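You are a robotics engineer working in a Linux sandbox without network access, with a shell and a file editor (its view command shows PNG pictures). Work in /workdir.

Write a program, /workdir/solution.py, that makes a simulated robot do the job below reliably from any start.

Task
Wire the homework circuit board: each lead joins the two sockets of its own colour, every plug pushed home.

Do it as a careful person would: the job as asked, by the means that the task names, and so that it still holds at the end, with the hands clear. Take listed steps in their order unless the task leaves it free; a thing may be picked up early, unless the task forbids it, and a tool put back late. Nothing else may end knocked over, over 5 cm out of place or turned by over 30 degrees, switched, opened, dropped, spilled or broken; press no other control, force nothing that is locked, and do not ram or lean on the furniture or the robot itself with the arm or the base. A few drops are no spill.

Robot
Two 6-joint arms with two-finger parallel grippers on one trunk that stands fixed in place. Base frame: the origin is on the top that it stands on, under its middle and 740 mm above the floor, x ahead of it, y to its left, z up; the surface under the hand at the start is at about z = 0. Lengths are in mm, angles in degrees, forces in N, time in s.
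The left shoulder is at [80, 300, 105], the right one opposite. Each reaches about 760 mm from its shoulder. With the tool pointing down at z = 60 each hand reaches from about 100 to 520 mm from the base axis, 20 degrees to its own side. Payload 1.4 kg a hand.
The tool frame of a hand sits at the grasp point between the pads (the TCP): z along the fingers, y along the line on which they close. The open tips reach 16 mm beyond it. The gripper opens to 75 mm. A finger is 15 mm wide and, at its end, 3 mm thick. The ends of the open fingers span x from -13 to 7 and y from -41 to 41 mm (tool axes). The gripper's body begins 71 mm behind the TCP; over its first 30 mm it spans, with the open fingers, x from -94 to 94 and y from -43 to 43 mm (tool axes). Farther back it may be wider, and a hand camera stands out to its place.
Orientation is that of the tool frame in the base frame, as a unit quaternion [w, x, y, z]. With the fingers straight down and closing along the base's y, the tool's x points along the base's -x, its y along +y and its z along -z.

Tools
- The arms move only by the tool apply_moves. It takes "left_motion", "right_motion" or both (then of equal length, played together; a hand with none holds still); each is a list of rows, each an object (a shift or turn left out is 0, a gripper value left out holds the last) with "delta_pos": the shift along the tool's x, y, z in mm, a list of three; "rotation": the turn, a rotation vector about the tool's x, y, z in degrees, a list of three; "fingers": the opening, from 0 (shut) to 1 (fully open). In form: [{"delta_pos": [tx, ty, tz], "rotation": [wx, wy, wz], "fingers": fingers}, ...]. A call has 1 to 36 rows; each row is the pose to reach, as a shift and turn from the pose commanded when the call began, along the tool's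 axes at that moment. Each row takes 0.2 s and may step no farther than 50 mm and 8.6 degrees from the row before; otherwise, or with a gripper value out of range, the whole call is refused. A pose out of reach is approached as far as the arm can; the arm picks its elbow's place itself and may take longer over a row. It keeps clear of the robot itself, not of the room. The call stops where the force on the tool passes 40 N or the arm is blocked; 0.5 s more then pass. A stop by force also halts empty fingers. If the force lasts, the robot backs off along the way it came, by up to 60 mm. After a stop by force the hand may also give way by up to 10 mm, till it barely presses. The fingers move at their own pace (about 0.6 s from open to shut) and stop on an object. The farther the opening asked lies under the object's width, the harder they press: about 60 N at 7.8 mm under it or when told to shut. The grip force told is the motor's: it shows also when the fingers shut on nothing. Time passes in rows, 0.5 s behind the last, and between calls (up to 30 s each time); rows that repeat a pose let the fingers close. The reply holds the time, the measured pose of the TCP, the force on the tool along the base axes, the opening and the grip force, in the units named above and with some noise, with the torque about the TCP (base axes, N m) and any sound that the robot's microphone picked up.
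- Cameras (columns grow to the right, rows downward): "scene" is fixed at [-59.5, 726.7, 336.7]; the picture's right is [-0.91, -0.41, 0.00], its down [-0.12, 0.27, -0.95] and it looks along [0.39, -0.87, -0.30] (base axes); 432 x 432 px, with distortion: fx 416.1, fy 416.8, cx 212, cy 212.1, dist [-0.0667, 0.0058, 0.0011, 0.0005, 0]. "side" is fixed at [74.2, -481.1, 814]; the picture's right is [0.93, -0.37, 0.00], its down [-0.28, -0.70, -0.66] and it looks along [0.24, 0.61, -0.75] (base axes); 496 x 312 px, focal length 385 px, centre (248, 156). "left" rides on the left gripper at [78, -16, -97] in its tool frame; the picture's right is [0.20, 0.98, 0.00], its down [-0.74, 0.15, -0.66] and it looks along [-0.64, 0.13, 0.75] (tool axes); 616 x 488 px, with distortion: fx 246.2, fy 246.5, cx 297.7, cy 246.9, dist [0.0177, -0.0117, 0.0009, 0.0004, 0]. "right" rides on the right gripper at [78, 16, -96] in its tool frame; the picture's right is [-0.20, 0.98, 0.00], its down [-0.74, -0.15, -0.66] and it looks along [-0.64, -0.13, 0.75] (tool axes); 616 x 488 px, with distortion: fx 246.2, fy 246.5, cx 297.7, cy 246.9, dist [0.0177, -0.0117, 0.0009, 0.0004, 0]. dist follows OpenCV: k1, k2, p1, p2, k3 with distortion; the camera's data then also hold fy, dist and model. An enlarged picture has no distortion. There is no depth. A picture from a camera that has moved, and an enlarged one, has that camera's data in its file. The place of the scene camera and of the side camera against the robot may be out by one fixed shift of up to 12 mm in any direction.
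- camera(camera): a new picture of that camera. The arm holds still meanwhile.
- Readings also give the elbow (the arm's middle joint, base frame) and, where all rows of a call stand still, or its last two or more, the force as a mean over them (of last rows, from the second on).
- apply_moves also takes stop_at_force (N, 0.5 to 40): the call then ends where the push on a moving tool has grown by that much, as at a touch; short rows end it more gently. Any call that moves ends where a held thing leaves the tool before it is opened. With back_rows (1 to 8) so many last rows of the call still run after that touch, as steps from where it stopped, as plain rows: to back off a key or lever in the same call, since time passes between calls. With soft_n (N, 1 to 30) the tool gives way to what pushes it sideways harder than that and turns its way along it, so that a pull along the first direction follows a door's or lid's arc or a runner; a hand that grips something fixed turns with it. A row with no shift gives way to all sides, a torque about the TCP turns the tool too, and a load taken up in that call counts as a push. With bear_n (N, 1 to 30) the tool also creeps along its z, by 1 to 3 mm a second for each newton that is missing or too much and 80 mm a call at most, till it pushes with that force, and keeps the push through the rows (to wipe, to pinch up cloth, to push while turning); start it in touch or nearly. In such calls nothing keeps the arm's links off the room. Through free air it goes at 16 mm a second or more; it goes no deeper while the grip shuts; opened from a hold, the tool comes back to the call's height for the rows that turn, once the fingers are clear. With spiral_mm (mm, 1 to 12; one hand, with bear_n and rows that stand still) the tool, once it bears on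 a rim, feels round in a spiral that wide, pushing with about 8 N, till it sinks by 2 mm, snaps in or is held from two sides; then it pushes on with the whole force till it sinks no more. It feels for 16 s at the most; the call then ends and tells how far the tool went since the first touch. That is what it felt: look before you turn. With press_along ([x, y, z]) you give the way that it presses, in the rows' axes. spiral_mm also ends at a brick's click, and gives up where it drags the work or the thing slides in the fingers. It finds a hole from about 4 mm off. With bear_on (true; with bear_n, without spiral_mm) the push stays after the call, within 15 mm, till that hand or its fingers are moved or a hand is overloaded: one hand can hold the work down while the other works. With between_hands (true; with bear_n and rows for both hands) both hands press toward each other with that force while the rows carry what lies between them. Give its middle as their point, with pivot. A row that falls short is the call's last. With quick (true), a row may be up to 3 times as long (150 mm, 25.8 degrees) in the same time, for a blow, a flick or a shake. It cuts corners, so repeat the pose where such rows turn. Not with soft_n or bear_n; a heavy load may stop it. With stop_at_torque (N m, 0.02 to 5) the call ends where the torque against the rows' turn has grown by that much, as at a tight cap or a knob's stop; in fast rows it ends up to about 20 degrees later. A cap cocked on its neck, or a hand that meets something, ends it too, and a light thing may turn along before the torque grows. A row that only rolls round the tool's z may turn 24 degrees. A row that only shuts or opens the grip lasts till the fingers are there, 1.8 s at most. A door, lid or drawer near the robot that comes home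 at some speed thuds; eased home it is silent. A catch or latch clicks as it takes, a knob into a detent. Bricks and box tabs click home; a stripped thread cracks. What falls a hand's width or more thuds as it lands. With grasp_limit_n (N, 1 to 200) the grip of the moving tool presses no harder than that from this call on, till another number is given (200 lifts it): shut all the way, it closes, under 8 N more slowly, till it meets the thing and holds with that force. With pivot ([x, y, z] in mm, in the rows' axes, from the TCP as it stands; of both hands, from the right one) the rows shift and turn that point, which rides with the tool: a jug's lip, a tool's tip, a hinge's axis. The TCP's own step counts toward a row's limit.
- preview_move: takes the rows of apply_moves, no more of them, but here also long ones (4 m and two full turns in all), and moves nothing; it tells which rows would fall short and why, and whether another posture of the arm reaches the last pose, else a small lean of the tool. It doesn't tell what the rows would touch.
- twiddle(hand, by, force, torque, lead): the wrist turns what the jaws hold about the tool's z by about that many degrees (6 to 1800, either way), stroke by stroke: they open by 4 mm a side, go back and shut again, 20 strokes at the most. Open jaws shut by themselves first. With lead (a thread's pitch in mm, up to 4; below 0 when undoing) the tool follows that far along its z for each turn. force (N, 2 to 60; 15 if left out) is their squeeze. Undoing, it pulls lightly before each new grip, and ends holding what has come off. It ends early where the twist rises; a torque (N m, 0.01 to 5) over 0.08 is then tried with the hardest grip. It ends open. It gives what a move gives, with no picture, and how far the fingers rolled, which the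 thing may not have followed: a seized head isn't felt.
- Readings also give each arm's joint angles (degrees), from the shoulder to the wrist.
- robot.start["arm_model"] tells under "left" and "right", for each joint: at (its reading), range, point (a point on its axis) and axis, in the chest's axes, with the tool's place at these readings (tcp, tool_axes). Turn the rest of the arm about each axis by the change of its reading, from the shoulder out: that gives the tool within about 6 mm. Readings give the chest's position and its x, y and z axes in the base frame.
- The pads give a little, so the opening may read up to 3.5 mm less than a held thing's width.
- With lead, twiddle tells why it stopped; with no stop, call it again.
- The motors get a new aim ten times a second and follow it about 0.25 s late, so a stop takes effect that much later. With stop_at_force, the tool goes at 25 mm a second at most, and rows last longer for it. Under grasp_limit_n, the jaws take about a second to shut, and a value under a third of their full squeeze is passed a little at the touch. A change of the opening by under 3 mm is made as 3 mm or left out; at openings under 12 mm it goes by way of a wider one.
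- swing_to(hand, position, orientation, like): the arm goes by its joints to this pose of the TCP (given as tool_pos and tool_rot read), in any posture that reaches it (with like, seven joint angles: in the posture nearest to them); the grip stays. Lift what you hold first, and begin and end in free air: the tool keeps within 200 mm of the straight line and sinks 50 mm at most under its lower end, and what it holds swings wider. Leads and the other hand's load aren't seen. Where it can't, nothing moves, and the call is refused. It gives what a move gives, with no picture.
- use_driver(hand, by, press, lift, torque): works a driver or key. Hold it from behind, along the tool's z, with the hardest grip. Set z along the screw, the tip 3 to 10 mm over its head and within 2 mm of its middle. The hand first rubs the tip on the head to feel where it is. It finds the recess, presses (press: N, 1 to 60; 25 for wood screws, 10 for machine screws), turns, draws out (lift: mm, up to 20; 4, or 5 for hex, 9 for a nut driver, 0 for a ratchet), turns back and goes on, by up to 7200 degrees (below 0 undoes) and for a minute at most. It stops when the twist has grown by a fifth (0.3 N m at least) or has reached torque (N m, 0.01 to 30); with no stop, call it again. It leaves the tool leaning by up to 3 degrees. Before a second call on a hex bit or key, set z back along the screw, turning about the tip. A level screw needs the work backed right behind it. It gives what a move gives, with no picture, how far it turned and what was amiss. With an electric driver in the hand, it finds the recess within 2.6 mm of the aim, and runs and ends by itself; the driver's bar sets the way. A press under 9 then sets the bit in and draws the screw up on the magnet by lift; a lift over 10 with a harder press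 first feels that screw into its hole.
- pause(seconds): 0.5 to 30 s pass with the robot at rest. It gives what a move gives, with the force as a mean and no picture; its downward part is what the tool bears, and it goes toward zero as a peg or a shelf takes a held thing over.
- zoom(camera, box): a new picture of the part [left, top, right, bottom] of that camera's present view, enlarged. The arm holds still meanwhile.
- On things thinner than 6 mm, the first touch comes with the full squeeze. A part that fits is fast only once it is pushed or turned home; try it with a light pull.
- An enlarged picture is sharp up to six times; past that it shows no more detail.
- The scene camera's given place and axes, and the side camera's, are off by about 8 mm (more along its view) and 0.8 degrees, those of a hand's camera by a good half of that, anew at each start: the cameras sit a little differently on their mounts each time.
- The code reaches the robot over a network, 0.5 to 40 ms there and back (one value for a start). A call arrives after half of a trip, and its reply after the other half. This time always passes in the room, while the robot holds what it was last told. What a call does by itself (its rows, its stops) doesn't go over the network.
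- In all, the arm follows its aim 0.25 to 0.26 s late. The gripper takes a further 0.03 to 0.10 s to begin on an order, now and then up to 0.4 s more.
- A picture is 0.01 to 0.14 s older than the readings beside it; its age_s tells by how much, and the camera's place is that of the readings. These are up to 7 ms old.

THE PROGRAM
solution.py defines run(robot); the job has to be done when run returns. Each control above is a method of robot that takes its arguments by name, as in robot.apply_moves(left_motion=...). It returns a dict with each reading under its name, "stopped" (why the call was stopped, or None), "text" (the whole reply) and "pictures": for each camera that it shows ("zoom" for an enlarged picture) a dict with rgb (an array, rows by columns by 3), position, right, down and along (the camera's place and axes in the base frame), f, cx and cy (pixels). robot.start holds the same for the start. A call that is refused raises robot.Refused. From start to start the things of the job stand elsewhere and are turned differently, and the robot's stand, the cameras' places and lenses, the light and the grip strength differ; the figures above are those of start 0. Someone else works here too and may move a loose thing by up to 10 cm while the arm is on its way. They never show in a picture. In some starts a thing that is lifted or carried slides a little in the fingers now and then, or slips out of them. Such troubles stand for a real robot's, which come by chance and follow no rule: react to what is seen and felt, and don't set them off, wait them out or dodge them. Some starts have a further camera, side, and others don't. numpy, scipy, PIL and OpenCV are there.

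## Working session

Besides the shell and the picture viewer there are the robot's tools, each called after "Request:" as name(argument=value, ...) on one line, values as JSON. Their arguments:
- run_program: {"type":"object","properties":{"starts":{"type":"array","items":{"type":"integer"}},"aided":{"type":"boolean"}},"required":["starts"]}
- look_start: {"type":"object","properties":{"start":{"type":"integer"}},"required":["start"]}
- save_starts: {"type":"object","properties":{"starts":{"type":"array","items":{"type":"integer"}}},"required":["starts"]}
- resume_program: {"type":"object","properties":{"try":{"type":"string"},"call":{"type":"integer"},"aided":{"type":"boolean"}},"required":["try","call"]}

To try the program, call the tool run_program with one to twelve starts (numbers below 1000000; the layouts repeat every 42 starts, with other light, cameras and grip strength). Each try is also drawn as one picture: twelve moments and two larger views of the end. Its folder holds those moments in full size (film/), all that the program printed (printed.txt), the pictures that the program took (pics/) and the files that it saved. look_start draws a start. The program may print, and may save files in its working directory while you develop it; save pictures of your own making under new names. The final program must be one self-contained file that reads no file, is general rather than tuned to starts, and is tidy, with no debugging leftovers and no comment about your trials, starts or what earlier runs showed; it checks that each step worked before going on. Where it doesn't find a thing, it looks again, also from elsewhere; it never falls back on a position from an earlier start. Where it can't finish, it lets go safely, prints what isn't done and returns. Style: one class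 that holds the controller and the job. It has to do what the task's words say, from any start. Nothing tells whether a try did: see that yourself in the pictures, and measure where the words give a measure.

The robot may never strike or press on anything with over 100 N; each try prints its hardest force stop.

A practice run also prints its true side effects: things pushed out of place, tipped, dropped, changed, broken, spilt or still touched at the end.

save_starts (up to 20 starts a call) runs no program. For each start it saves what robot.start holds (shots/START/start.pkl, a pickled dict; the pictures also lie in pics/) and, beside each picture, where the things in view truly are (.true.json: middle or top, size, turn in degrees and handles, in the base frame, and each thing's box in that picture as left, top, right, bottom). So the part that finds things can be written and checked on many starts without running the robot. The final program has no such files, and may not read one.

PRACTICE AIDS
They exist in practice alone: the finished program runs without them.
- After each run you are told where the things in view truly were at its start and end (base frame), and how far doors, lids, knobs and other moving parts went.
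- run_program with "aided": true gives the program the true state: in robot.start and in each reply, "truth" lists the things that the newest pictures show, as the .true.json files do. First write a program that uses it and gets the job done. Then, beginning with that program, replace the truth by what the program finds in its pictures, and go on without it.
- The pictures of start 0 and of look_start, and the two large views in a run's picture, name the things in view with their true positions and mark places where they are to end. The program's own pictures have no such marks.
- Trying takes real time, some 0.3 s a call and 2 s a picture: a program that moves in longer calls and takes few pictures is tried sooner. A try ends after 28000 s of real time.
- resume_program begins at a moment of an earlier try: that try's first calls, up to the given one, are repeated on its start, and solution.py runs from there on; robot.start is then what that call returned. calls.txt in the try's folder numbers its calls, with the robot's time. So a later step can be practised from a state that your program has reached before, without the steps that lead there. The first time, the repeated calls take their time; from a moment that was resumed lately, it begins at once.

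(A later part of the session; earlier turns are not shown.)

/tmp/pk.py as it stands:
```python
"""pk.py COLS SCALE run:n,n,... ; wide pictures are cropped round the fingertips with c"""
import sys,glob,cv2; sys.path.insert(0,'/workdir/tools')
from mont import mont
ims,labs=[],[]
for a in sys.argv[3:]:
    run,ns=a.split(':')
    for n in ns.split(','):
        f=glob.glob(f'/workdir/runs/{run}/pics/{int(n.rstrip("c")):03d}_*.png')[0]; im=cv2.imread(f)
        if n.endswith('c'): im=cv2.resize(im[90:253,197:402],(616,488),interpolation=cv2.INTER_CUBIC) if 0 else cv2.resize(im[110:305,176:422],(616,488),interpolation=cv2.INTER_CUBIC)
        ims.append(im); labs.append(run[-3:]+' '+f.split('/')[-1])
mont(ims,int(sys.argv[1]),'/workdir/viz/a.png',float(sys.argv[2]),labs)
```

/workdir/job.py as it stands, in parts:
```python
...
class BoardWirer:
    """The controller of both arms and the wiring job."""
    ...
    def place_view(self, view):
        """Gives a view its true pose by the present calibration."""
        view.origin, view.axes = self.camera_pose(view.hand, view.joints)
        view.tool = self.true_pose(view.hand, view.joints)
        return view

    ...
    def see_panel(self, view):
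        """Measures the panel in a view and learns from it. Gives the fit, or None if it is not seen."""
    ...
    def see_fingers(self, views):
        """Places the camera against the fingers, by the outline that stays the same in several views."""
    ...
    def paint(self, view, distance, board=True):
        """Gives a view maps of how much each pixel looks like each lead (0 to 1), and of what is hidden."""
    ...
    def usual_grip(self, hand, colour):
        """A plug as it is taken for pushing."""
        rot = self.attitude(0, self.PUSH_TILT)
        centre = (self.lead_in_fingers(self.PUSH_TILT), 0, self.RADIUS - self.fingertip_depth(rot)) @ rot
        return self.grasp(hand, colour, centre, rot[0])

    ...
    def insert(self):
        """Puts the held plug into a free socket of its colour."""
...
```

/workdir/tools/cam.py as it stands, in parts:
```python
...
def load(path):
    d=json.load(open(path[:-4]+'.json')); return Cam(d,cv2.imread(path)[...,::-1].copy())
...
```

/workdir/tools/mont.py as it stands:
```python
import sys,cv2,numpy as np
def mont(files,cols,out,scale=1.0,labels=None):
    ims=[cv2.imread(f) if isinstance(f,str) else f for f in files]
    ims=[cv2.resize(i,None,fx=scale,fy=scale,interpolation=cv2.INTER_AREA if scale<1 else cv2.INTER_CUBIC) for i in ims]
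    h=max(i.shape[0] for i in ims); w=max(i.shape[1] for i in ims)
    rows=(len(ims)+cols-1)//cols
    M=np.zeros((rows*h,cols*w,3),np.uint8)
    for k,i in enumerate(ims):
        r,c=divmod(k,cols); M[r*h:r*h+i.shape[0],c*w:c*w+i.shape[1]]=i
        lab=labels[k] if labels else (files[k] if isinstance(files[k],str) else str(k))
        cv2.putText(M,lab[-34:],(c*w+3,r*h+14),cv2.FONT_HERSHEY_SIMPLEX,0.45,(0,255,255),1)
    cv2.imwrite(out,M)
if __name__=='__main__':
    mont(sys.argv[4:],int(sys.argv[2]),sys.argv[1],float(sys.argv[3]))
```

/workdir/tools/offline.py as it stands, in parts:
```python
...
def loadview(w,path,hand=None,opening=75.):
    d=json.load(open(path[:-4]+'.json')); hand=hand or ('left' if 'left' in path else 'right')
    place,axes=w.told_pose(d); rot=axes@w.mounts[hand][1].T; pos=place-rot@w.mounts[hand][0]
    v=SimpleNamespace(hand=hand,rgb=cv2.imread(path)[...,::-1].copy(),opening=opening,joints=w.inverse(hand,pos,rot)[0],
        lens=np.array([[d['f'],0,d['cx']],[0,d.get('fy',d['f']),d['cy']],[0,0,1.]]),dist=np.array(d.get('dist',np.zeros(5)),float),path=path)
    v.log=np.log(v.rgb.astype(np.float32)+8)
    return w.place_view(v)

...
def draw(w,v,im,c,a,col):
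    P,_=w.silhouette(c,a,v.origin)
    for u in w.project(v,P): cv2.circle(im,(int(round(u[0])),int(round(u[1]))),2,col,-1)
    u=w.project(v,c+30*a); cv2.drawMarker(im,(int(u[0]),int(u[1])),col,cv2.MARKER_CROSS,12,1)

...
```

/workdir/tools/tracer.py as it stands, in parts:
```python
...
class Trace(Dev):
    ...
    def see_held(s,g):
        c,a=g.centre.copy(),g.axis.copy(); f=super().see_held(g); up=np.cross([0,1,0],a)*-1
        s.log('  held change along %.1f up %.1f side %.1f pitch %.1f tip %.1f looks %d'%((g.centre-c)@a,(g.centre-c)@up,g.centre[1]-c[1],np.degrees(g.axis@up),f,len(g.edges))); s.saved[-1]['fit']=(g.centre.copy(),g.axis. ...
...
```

View /workdir/viz/a.png

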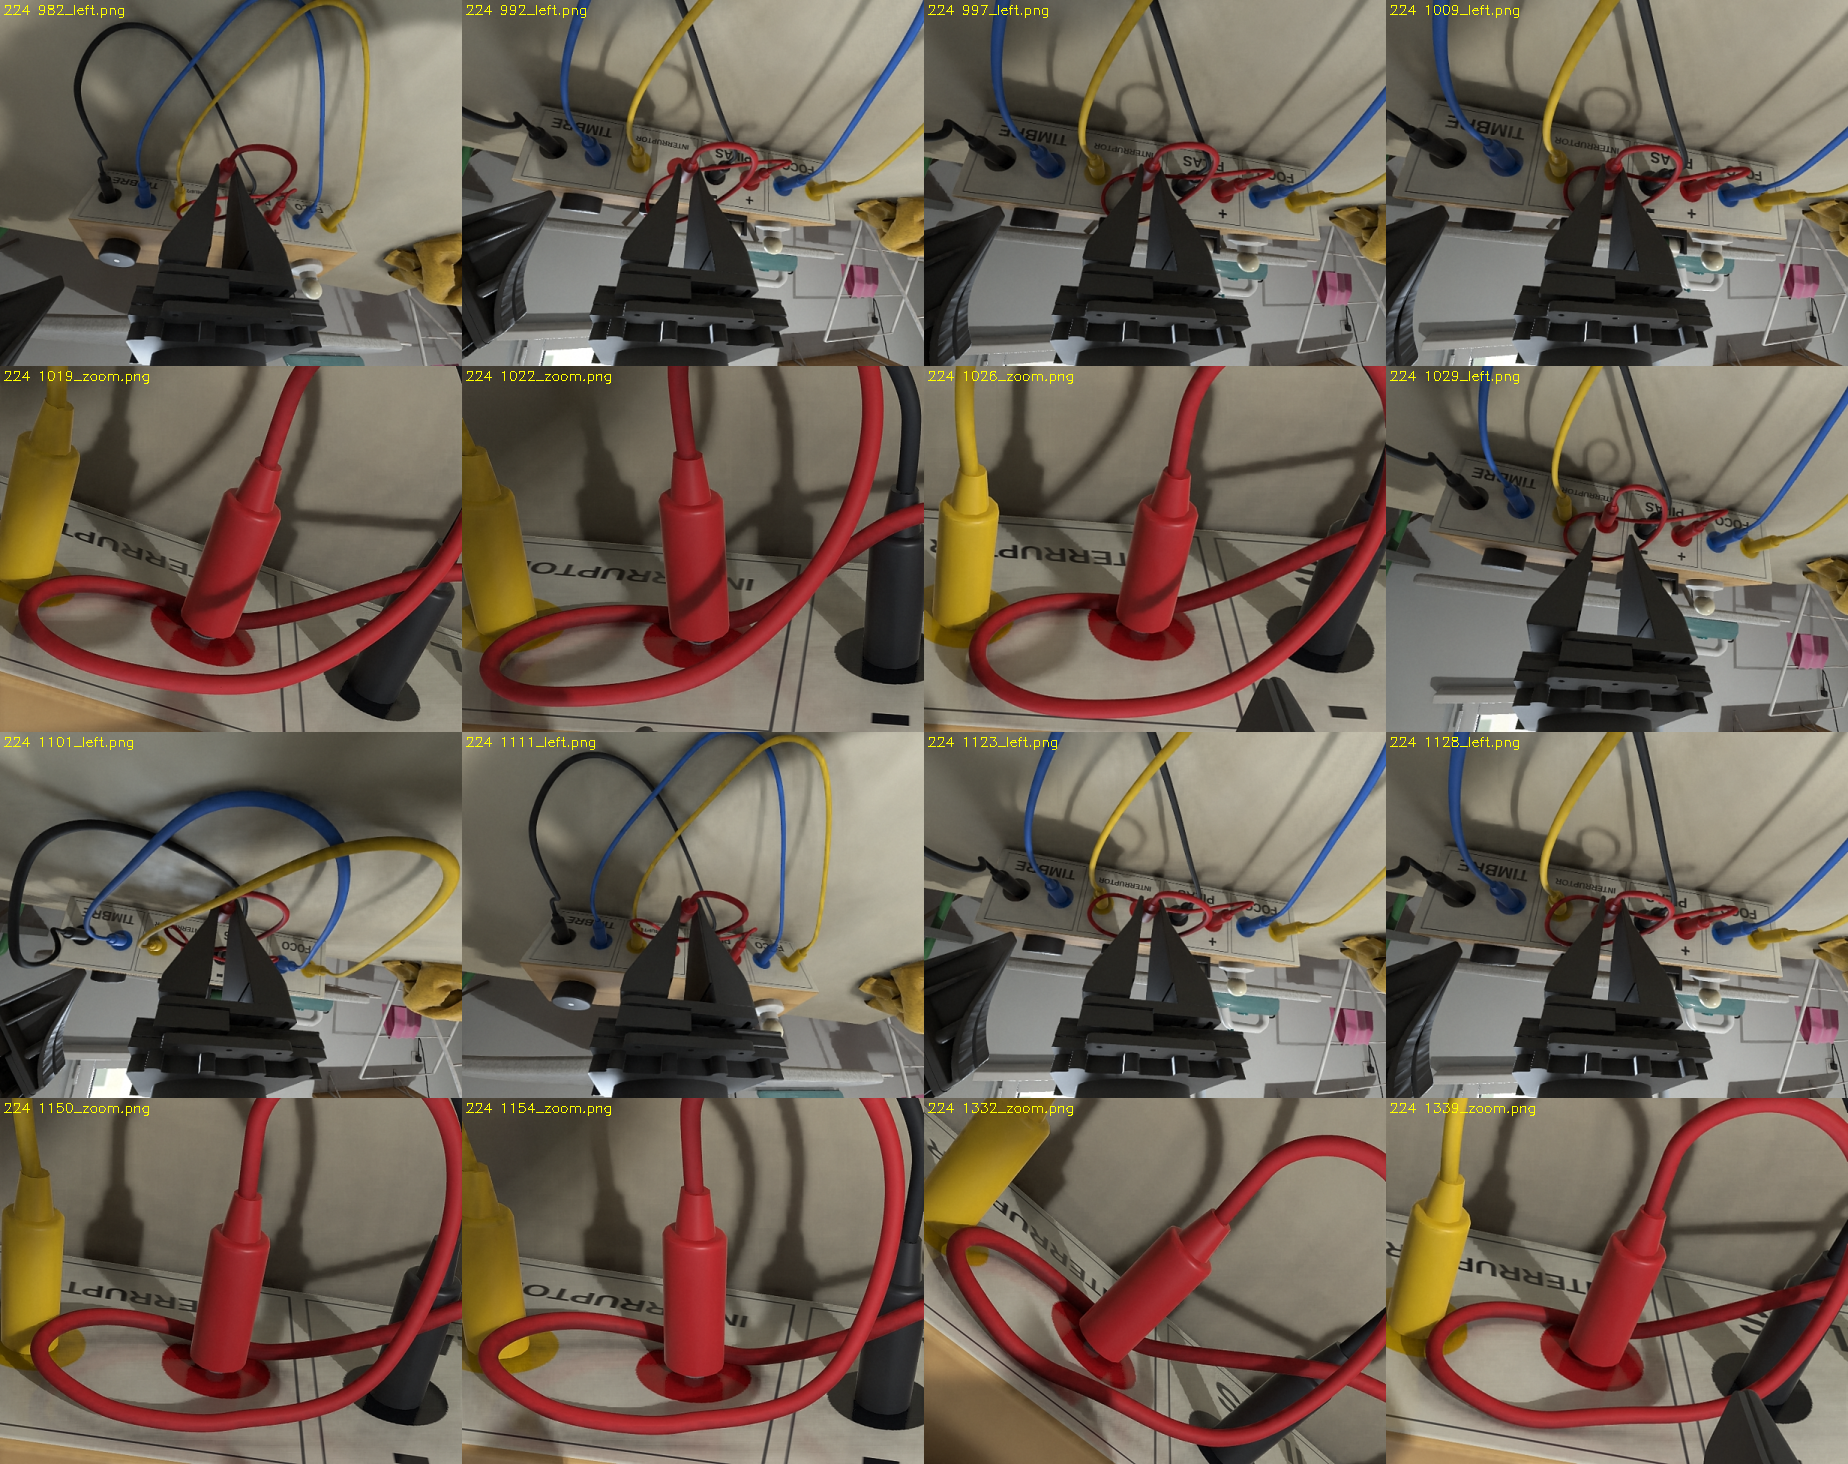

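```bash
cd /workdir; cat src/55_close.py
```

```text
    # ------------------------------------------------------------------ close looks

    def contrast(self, view, cores, outward, blur=0.35):
        """How sharply the picture changes across a barrel's skin, outward from these points on its axis."""
        inner, outer = (self.sample(view.smooth, self.project(view, cores + (self.RADIUS - 0.1 + shift) * outward))
                        for shift in (-blur, blur))
        step = np.linalg.norm(inner - outer, axis=-1)
        return (step / (step + 0.25)).mean(-1)

    def rim(self, view, centres, axes, angles):
        """The middles of barrel ends and the directions to their rims, at angles from the side toward the camera."""
        side = self.unit(np.cross(axes, view.origin - centres))[..., None, :]
        angles = np.radians(angles)[:, None]
        return centres[..., None, :], np.cos(angles) * np.cross(side, axes[..., None, :]) + np.sin(angles) * side

    def edge_score(self, view, centres, axes, blur):
        """How sharply the picture changes across the sides and the end rims of barrels at these poses."""
        side = self.unit(np.cross(axes, view.origin - centres))[..., None, :]
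        axes, centres = axes[..., None, :], centres[..., None, :]
        along = np.linspace(-12, 12, 13)[:, None]
        cores, outward = [centres + along * axes] * 2, [side + 0 * along, -side + 0 * along]
        for end in (self.FRONT, self.REAR):
            facing = end * ((view.origin - centres - end * axes) * axes).sum(-1, keepdims=True) > 0
            angles = np.radians(np.linspace(-1, 1, 13))[:, None] * np.where(facing, 130, 70)
            cores.append(centres + end * axes + 0 * angles)
            outward.append(np.cos(angles) * np.cross(side, axes) + np.sin(angles) * side)
        return self.contrast(view, np.concatenate(cores, -2), np.concatenate(outward, -2), blur)

    def retrace(self, view, plug, reach):
        """Finds a loose plug again near where it was seen, by its edges, which show in the hand's shadow too."""
        centre, axis = np.r_[plug.centre[:2], self.RADIUS + self.prop(plug)], plug.axis
        sight = (centre - view.origin) / (centre - view.origin)[2]
        for span, rises, swing, blur in ((np.arange(-reach, reach + 1), 0, 5, 0.8),
                                         (np.linspace(-1, 1, 9), np.arange(-4, 11), 2, 0.4),
                                         (np.linspace(-0.3, 0.3, 7), np.linspace(-1, 1, 9), 1, 0.25)):
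            swings = (-swing, 0, swing)
            x, y, rise, yaw, dip = self.combinations(span, span, rises, swings, swings if self.prop(plug) else 0)
            centres = centre + np.stack([x, y, 0 * x], -1) + np.outer(rise, sight)
            axes = self.turn(np.outer(yaw, self.UP) + np.outer(dip, np.cross(self.UP, axis))) @ axis
            scores = self.edge_score(view, centres, axes, blur)
            if blur > 0.5:
                scores += 0.5 * self.outline_score(view, plug.colour, centres, axes)
            centre, axis = centres[scores.argmax()], axes[scores.argmax()]
        if scores.max() < 0.4:
            raise self.Trouble(f"the {plug.colour} plug is not where it was seen")
        return SimpleNamespace(colour=plug.colour, centre=centre, axis=axis)

    def see_held(self, grip):
        """Measures how the plug lies between the fingers. Gives how far its pin was off the expected place."""
        pos, rot = self.pose(grip.hand)
        view = self.close_look(grip.hand, pos + rot @ grip.centre, 26.0, board=False)
        pos, rot = view.tool
        axis, side, tip = rot @ grip.axis, rot[:, 1], self.tip(grip)
        rear = expected = pos + rot @ grip.centre + self.REAR * axis
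        sight = self.unit(rear - view.origin)
        ways = np.array([self.unit(np.cross(sight, side)), side, sight])
        for steps in ((np.arange(-9, 9, 0.3), np.arange(-1.8, 1.9, 0.3), (-3, 0, 3)),
                      (np.arange(-0.4, 0.41, 0.1), np.arange(-0.4, 0.41, 0.1), range(-2, 3))):
            trials = rear + np.stack(self.combinations(*steps), -1) @ ways
            doubt = 0.012 * np.linalg.norm((trials - expected) @ ways.T / (2.5, 1, 2.5), axis=1)
            contrast = self.contrast(view, *self.rim(view, trials, axis, np.arange(-150, 151, 10)))
            rear = trials[(contrast - doubt).argmax()]
        if grip.edges and abs((rear - expected) @ ways[0]) < 0.6:
            rear = expected
        else:
            grip.edges = []
        # The front end is the first sharp edge along the barrel's back that stays put from look to look.
        axes = self.turn(np.outer(np.arange(-7, -48, -0.25), side)) @ self.unit(sight - side * (sight @ side))
        cores, outward = self.rim(view, rear + (self.FRONT - self.REAR) * axes, axes, np.arange(-45, 46, 5))
        contrast = self.contrast(view, cores, outward)
        colour = self.level(view, grip.colour, cores + (self.RADIUS - 0.8) * outward)[0].max(-1)
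        grip.edges.append([contrast - np.r_[contrast[:8], contrast[:-8]], np.minimum(colour, 0.1)])
        sharpness, colour = (np.mean(grip.edges, axis=0) + np.median(grip.edges, axis=0)) / 2
        passed = np.r_[np.zeros(10), np.maximum.accumulate(sharpness)[:-10]]
        doubt = np.minimum(1.5 * np.linalg.norm(axes - rot @ grip.taken_axis, axis=1), 0.3)
        axis = axes[(sharpness + 1.5 * colour - 0.7 * np.maximum(passed, 0.12) - doubt).argmax()]
        grip.centre, grip.axis = (rear - self.REAR * axis - pos) @ rot, axis @ rot
        return np.linalg.norm(self.tip(grip) - tip)

    def standoff(self, view, panel_fit, index):
        """How far the plug in a socket stands off the panel, by a close look; None if no plug is seen."""
        socket, axes = self.seen_socket(view, panel_fit, index), view.axes @ panel_fit.axes
        view = self.close_look(view.hand, socket - 20 * axes[:, 0], 40.0, board=False)
        gap, across, yaw = self.combinations(np.arange(-1.5, 15, 0.25), np.arange(-1, 1.1, 0.5), range(-4, 5, 2))
        axis = self.unit(axes[:, 0] + np.outer(np.radians(yaw), axes[:, 1]))
        centre = socket - (gap + self.FRONT)[:, None] * axis + np.outer(across, axes[:, 1])
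        outline = self.outline_score(view, self.SOCKET_COLOURS[index], centre, axis)
        front, rear = (self.contrast(view, *self.rim(view, centre + end * axis, axis, np.arange(-arc, arc + 1, 10)))
                       for end, arc in ((self.FRONT, 60), (self.REAR, 130)))
        best = (outline + front + 2 * rear).argmax()
        return gap[best] if outline[best] > 0.3 else None

    def seen_socket(self, view, panel_fit, index):
        """The place of a socket as a view shows it, which is truer near the hand than the calibration is."""
        if panel_fit is None:
            return self.socket(index)
        return view.origin + view.axes @ (panel_fit.origin + panel_fit.axes @ self.SOCKETS[index])
```

```bash
cd /workdir; ls runs/071_start224/pics | grep png | sort -n | awk -F_ '($1>880 && $1<990)' | sed 's/.png//;s/_zoom/z/;s/_left/l/;s/_right/r/' | tr '\n' ' '; python /tmp/pk.py 3 1 071_start224:887,912,944,952,980,1018; grep -h "CHECK" runs/0[3-6]*/trace.txt | awk '$6!="None" && $6>0.6' | wc -l;  for f in runs/0[2-6]*/trace.txt; do grep -h "CHECK" $f | awk -v f=$f '$13>1.2{printf "%s %s s%s gap %s true %s\n", f,$1,$4,$6,$13}'; done | awk '{k=$1 $3; if(k!=p) printf "\n%s %s:",$1,$3; printf " %s %s/%s",$2,$5,$7; p=k}' | cut -c1-220
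```

```text
881l 882z 887r 888z 889z 893z 895z 904z 911z 912l 916l 925z 926l 928z 929l 931l 944l 945z 952r 953z 954z 959z 961z 974z 979z 980l 982l 44

runs/023_start11/trace.txt s1: [401 None/12.0
runs/023_start4/trace.txt s3: [162 0.2/1.3
runs/023_start7/trace.txt s2: [227 0.5/1.9 [533 0.8/1.9
runs/023_start8/trace.txt s6: [392 -0.5/1.3 [540 -0.5/1.3
runs/025_start16/trace.txt s2: [226 0.2/1.3
runs/025_start16/trace.txt s0: [521 -0.2/1.3 [524 -0.5/1.3
runs/025_start16/trace.txt s2: [526 0.5/2.1
runs/025_start17/trace.txt s6: [608 -0.8/1.5
runs/025_start21/trace.txt s1: [436 0.5/1.5 [575 0.8/1.5
runs/026_start26/trace.txt s7: [86 -1.0/1.5
runs/026_start28/trace.txt s3: [91 4.5/6.1 [94 4.5/6.1 [97 4.2/6.1
runs/026_start28/trace.txt s2: [275 3.2/4.3 [278 3.2/4.3 [281 3.2/4.3
runs/026_start29/trace.txt s7: [89 2.8/3.3
runs/027_start0/trace.txt s6: [511 2.2/1.9 [515 0.8/1.9
runs/027_start22/trace.txt s0: [569 -0.8/1.6 [572 -0.5/1.6
runs/027_start25/trace.txt s6: [356 1.8/2.5 [359 2.0/2.5 [362 1.8/2.5
runs/027_start26/trace.txt s7: [91 -1.0/1.5
runs/027_start26/trace.txt s6: [357 0.5/2.5
runs/027_start26/trace.txt s5: [459 0.5/1.6
runs/027_start26/trace.txt s1: [586 0.8/1.5
runs/027_start27/trace.txt s6: [536 0.2/2.1
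runs/027_start27/trace.txt s7: [537 0.5/2.2
runs/027_start28/trace.txt s4: [306 1.0/2.0 [547 0.8/2.0
runs/027_start5/trace.txt s4: [308 0.8/2.0
runs/028_start44/trace.txt s6: [346 0.2/2.0
runs/028_start48/trace.txt s1: [400 0.8/1.9
runs/028_start48/trace.txt s0: [525 0.0/1.5 [713 -0.2/1.5
runs/028_start48/trace.txt s1: [714 0.8/1.9
runs/028_start50/trace.txt s4: [303 0.0/1.5
runs/028_start50/trace.txt s6: [353 -0.8/1.3
runs/028_start50/trace.txt s0: [526 -0.8/1.6 [529 -0.8/1.6
runs/028_start65/trace.txt s5: [482 1.8/2.8 [486 2.0/2.8 [490 2.0/2.8
runs/028_start65/trace.txt s7: [621 -0.8/1.3
runs/028_start66/trace.txt s3: [165 0.5/1.4 [529 0.2/1.4
runs/028_start67/trace.txt s6: [327 0.5/1.7 [559 0.5/2.0
runs/033_start54/trace.txt s1: [405 0.8/2.2
runs/033_start54/trace.txt s0: [530 0.8/2.1 [533 0.8/2.1
runs/033_start54/trace.txt s1: [534 1.0/2.2
runs/033_start55/trace.txt s6: [445 0.0/1.5 [608 -0.5/1.5
runs/033_start56/trace.txt s6: [340 -0.2/1.4 [543 0.0/1.7
runs/033_start57/trace.txt s2: [533 1.0/1.8
runs/033_start57/trace.txt s7: [542 -0.5/1.4
runs/033_start58/trace.txt s1: [332 -0.5/1.8
runs/033_start58/trace.txt s0: [511 0.2/2.5 [514 0.5/2.5
runs/033_start58/trace.txt s3: [519 0.8/1.6
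runs/033_start59/trace.txt s2: [457 -0.5/1.4
runs/033_start59/trace.txt s0: [991 -0.5/1.5 [994 -0.5/1.5
runs/033_start61/trace.txt s0: [513 0.0/1.8 [516 0.0/1.8
runs/038_start64/trace.txt s3: [206 0.8/2.0
runs/038_start65/trace.txt s3: [1064 0.5/1.3
runs/038_start67/trace.txt s7: [94 0.2/1.8 [665 0.5/1.8
runs/038_start68/trace.txt s7: [137 0.2/2.5
runs/038_start68/trace.txt s0: [684 -0.5/1.3 [687 -0.5/1.3
runs/038_start70/trace.txt s1: [558 0.5/1.4
runs/038_start71/trace.txt s7: [165 0.0/1.3 [697 1.0/1.3
runs/041_start107/trace.txt s0: [514 -0.8/1.5
runs/041_start84/trace.txt s5: [625 0.8/2.1
runs/041_start84/trace.txt s7: [627 -0.5/1.6
runs/041_start85/trace.txt s1: [260 0.0/1.4 [673 0.2/1.4
runs/041_start92/trace.txt s6: [268 -0.5/1.3 [672 -0.5/1.3
runs/054_start37/trace.txt s1: [270 -0.5/1.3
runs/054_start38/trace.txt s1: [288 -0.5/1.5
runs/064_start148/trace.txt s0: [32 0.0/1.6
runs/064_start148/trace.txt s2: [34 0.8/1.9
runs/064_start148/trace.txt s3: [37 0.8/2.1
runs/064_start148/trace.txt s0: [186 0.0/1.5
runs/065_start148/trace.txt s0: [510 -0.5/1.6 [705 -0.5/1.6
runs/065_start157/trace.txt s3: [204 None/13.6
runs/065_start163/trace.txt s2: [764 2.2/3.0 [767 2.5/3.0 [771 2.8/3.0
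runs/065_start163/trace.txt s6: [898 -0.5/1.3
runs/065_start163/trace.txt s7: [899 -0.5/1.7
runs/065_start37/trace.txt s1: [316 -0.5/1.3
runs/066_start129/trace.txt s0: [642 -0.5/2.0
runs/066_start163/trace.txt s1: [244 -0.5/1.3
runs/066_start169/trace.txt s5: [411 2.8/2.9 [414 2.8/2.9 [417 2.5/2.9 [459 2.8/3.1 [463 2.8/3.1 [467 2.8/3.1 [513 3.0/1.9 [517 2.8/1.9 [521 2.8/1.9 [567 2.8/2.9 [571 3.0/2.9 [575 2.8/2.9
runs/066_start178/trace.txt s0: [563 3.8/4.4 [566 3.8/4.4 [570 3.8/4.4
runs/066_start204/trace.txt s7: [97 -0.5/1.8
runs/066_start205/trace.txt s1: [244 -0.5/1.3
runs/069_start169/trace.txt s5: [543 3.0/3.1 [547 2.8/3.1 [551 2.8/3.1
runs/069_start169/trace.txt s0: [700 -0.5/1.5
```

View /workdir/viz/a.png

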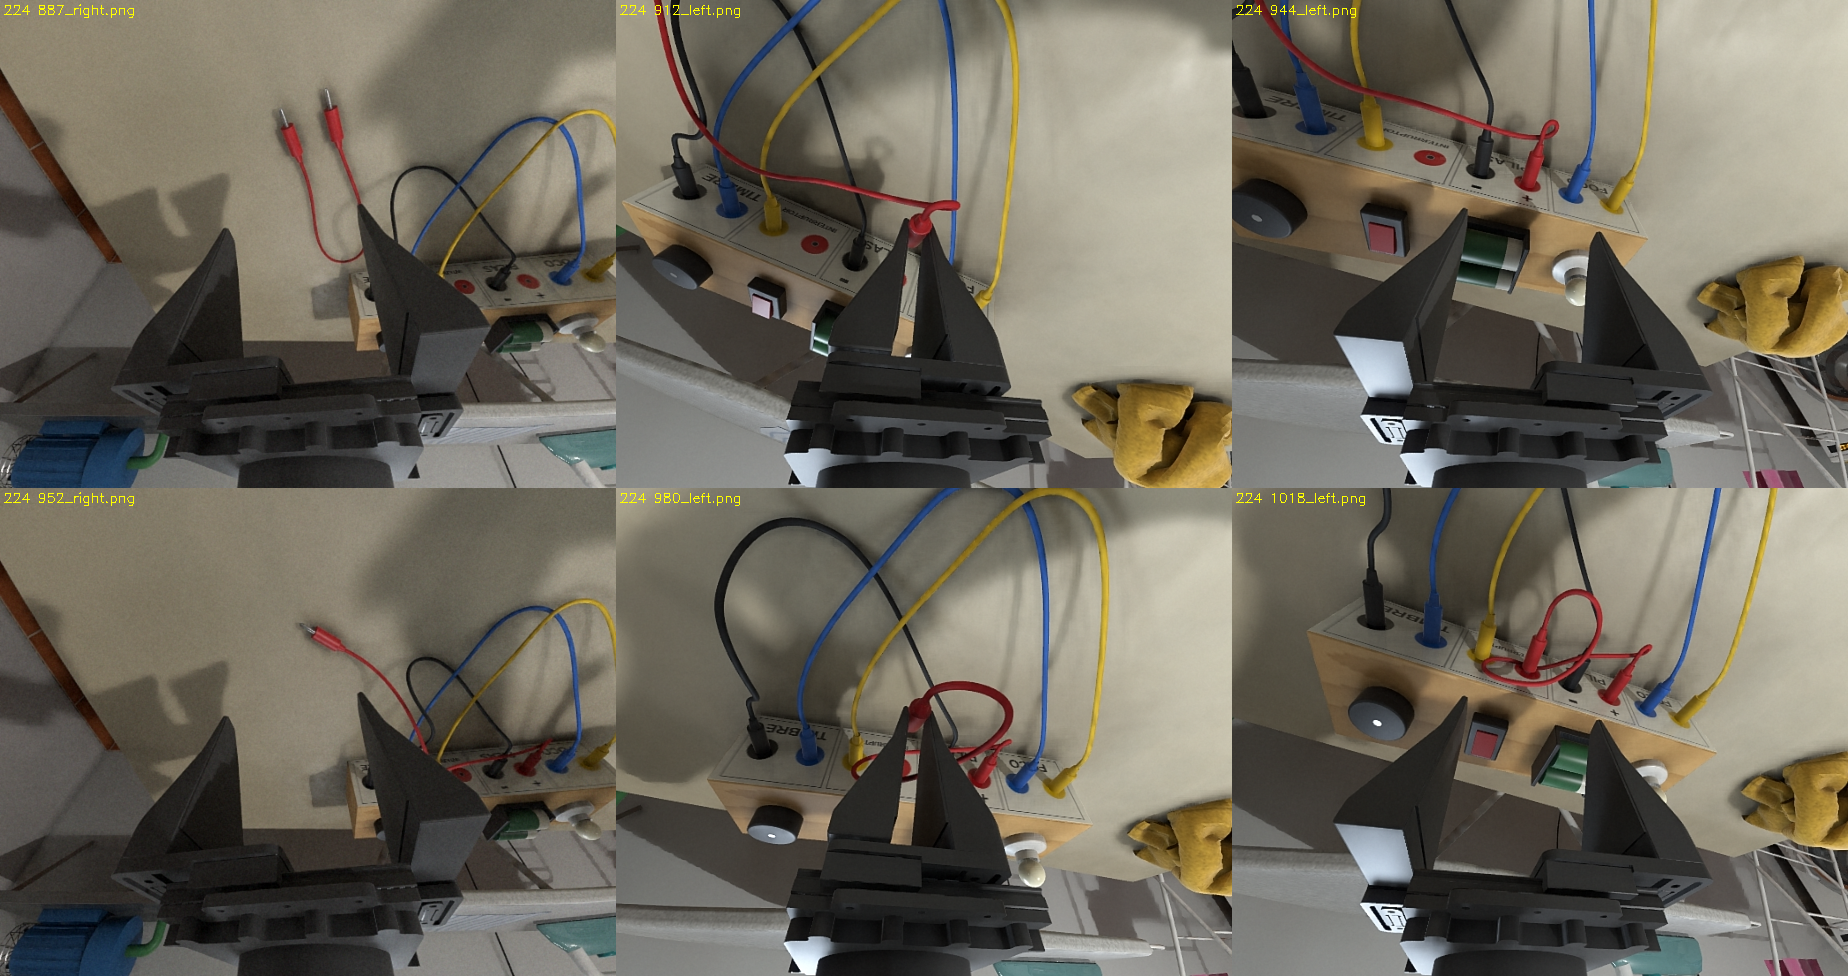

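```bash
cd /workdir; cat > /tmp/touches.py <<'F'
# lists the touch pictures (zoom, wide, wide two numbers later) that are repeated
import sys,glob
for run in sys.argv[1:]:
    fs=sorted((int(f.split('/')[-1].split('_')[0]),f.split('_')[-1][0]) for f in glob.glob(f'/workdir/runs/{run}/pics/*.png'))
    t=[c[0] for a0,b0,a,b,c in zip(fs,fs[1:],fs[2:],fs[3:],fs[4:]) if a0[1]=='z' and a[1]=='z' and b0[1]==b[1]==c[1]!='z' and b[0]==a[0]+1 and c[0]-b[0]<=3 and a[0]-b0[0]<=3]
    print(run,t)
F
python /tmp/touches.py 071_start223 071_start232 071_start233
```

```text
071_start223 [139, 260, 333, 397, 472, 618, 734, 814, 829, 904, 918]
071_start232 [160, 273, 289, 369, 435, 507, 588, 703, 871, 935]
071_start233 [141, 217, 332, 405, 473, 488, 560, 678, 782, 897, 912, 1019, 1157]
```

```bash
cd /workdir; for a in 223:805:835 223:895:922 232:265:292 233:465:492 233:888:915; do IFS=: read s lo hi <<< $a; ls runs/071_start$s/pics | grep png | sort -n | awk -F_ -v lo=$lo -v hi=$hi '($1>lo && $1<hi)' | sed 's/.png//;s/_zoom/z/;s/_left/l/;s/_right/r/' | tr '\n' ' '; echo; done; python /tmp/pk.py 4 0.75 071_start223:811,814c,901,904c 071_start232:270,273c,286,289c 071_start233:470,473c,894,897c
```

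```text
808z 809l 811z 812l 814l 823z 824l 826z 827l 829l 
898z 899l 901z 902l 904l 912z 913l 915z 916l 918l 
267z 268r 270z 271r 273r 283z 284r 286z 287r 289r 
467z 468r 470z 471r 473r 482z 483r 485z 486r 488r 
891z 892l 894z 895l 897l 906z 907l 909z 910l 912l 
```

View /workdir/viz/a.png

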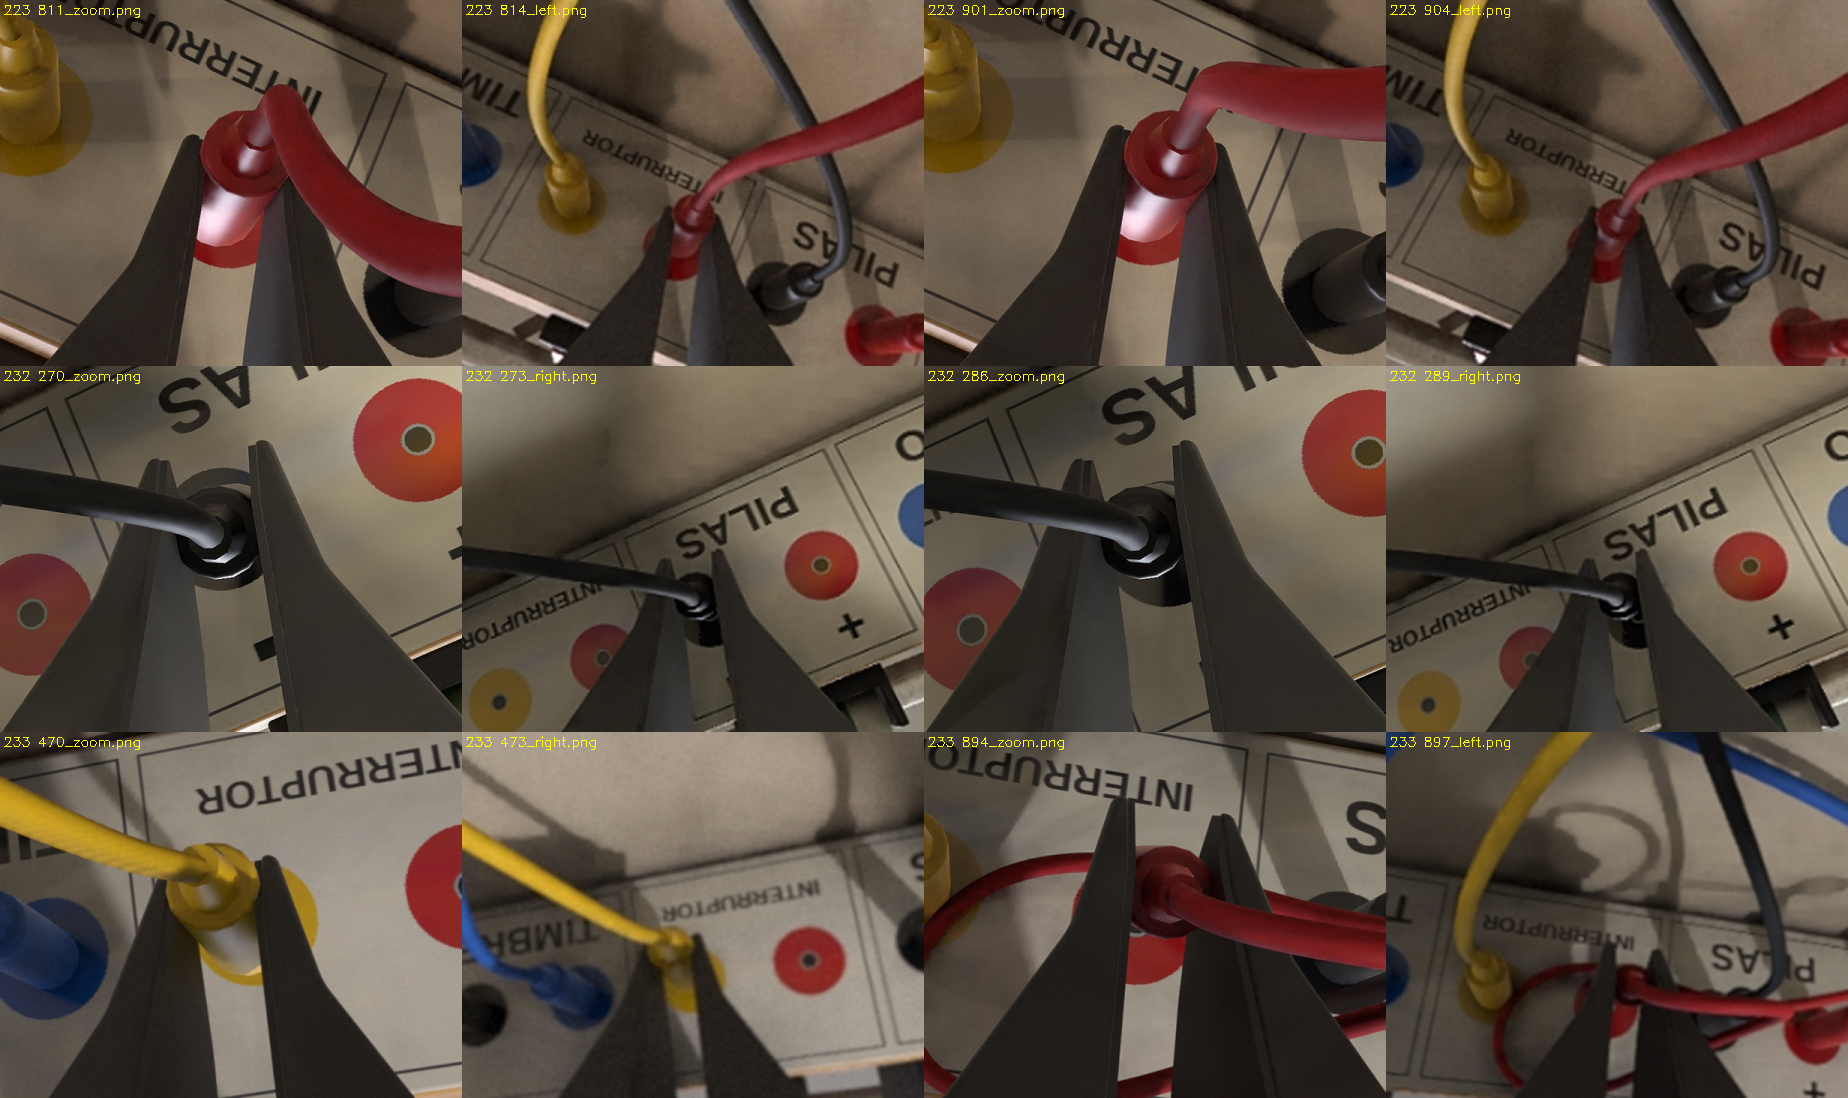

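```bash
cd /workdir; cat > tools/heldreplay.py <<'F'
"""replays see_held on the pictures of an untraced run"""
import sys,os; sys.path.insert(0,'/workdir/tools')
from offline import *
from mont import mont
num=lambda f:int(f.split('/')[-1].split('_')[0])
def start_of(run):
    st=pickle.load(open('/workdir/shots/0/start.pkl','rb')); return BoardWirer(SimpleNamespace(start=st))
def calibrated(run):
    w=start_of(run); f=f'/workdir/runs/{run}/cal0.pkl'
    if not os.path.exists(f):
        files=sorted((f for f in glob.glob(f'/workdir/runs/{run}/pics/*.png') if 0<num(f)<=42 and 'zoom' not in f),key=num)
        for h in ('right','left'):
            vs=[loadview(w,f,h) for f in files if f.endswith(h+'.png')][:7]
            for v in vs: w.see_panel(w.place_view(v))
            w.see_fingers(vs)
        pickle.dump(w.state,open(f,'wb'))
    w.state=pickle.load(open(f,'rb')); w.board_known=True; return w
def sequence(w,run,hand,ns,show=True):
    views=[loadview(w,glob.glob(f'/workdir/runs/{run}/pics/{n:03d}_*.png')[0],hand,11.) for n in ns[1:]]
    g=w.usual_grip(hand,ns[0]); ims=[]; labs=[]
    for n,v in zip(ns[1:],views):
        w.joints=lambda h,v=v: v.joints
        w.close_look=lambda h,p,r,board=True,v=v: w.paint(v,np.linalg.norm(p-v.origin),board)
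        w.see_held(g); P,R=v.tool; im=v.rgb[...,::-1].copy(); draw(w,v,im,P+R@g.centre,R@g.axis,(0,255,0))
        ims.append(im[40:470,120:500]); labs.append(f'{run[-3:]} {n} tilt {np.degrees(np.arctan2(g.axis[2],-g.axis[0])):.0f} c {g.centre}')
    return ims,labs
F
for a in 223:770:812 223:860:902 233:430:470 224:85:131 224:270:318; do IFS=: read s lo hi <<< $a; ls runs/071_start$s/pics | grep png | sort -n | awk -F_ -v lo=$lo -v hi=$hi '($1>lo && $1<hi)' | sed 's/.png//;s/_zoom/z/;s/_left/l/;s/_right/r/' | tr '\n' ' '; echo; done
```

```text
773z 775z 790z 796z 797l 799l 808z 809l 811z 
861r 862z 864r 865z 869z 871z 880z 884z 885l 887l 898z 899l 901z 
433l 436r 437z 439z 441z 450z 455z 456r 458r 467z 468r 
086z 097z 099z 109z 113z 114r 116r 127z 128r 130z 
280z 282z 296z 301z 302r 305r 314z 315r 317z 
```

```bash
cd /workdir; cat > /tmp/hr.py <<'F'
import sys; sys.path.insert(0,'/workdir/tools')
from heldreplay import *
ims,labs=[],[]
for s,h,ns in ((223,'left',('red',790,796,808,811)),(223,'left',('red',880,884,898,901)),(233,'right',('yellow',450,455,467,470)),(224,'right',('black',109,113,127,130)),(224,'right',('black',296,301,314,317))):
    run=f'071_start{s}'; w=calibrated(run); a,b=sequence(w,run,h,ns); ims+=a; labs+=b
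order=[4*c+r for r in range(4) for c in range(5)]
mont([ims[i] for i in order],5,'/workdir/viz/a.png',0.95,[labs[i] for i in order])
F
python /tmp/hr.py
```

```text
(no output)
```

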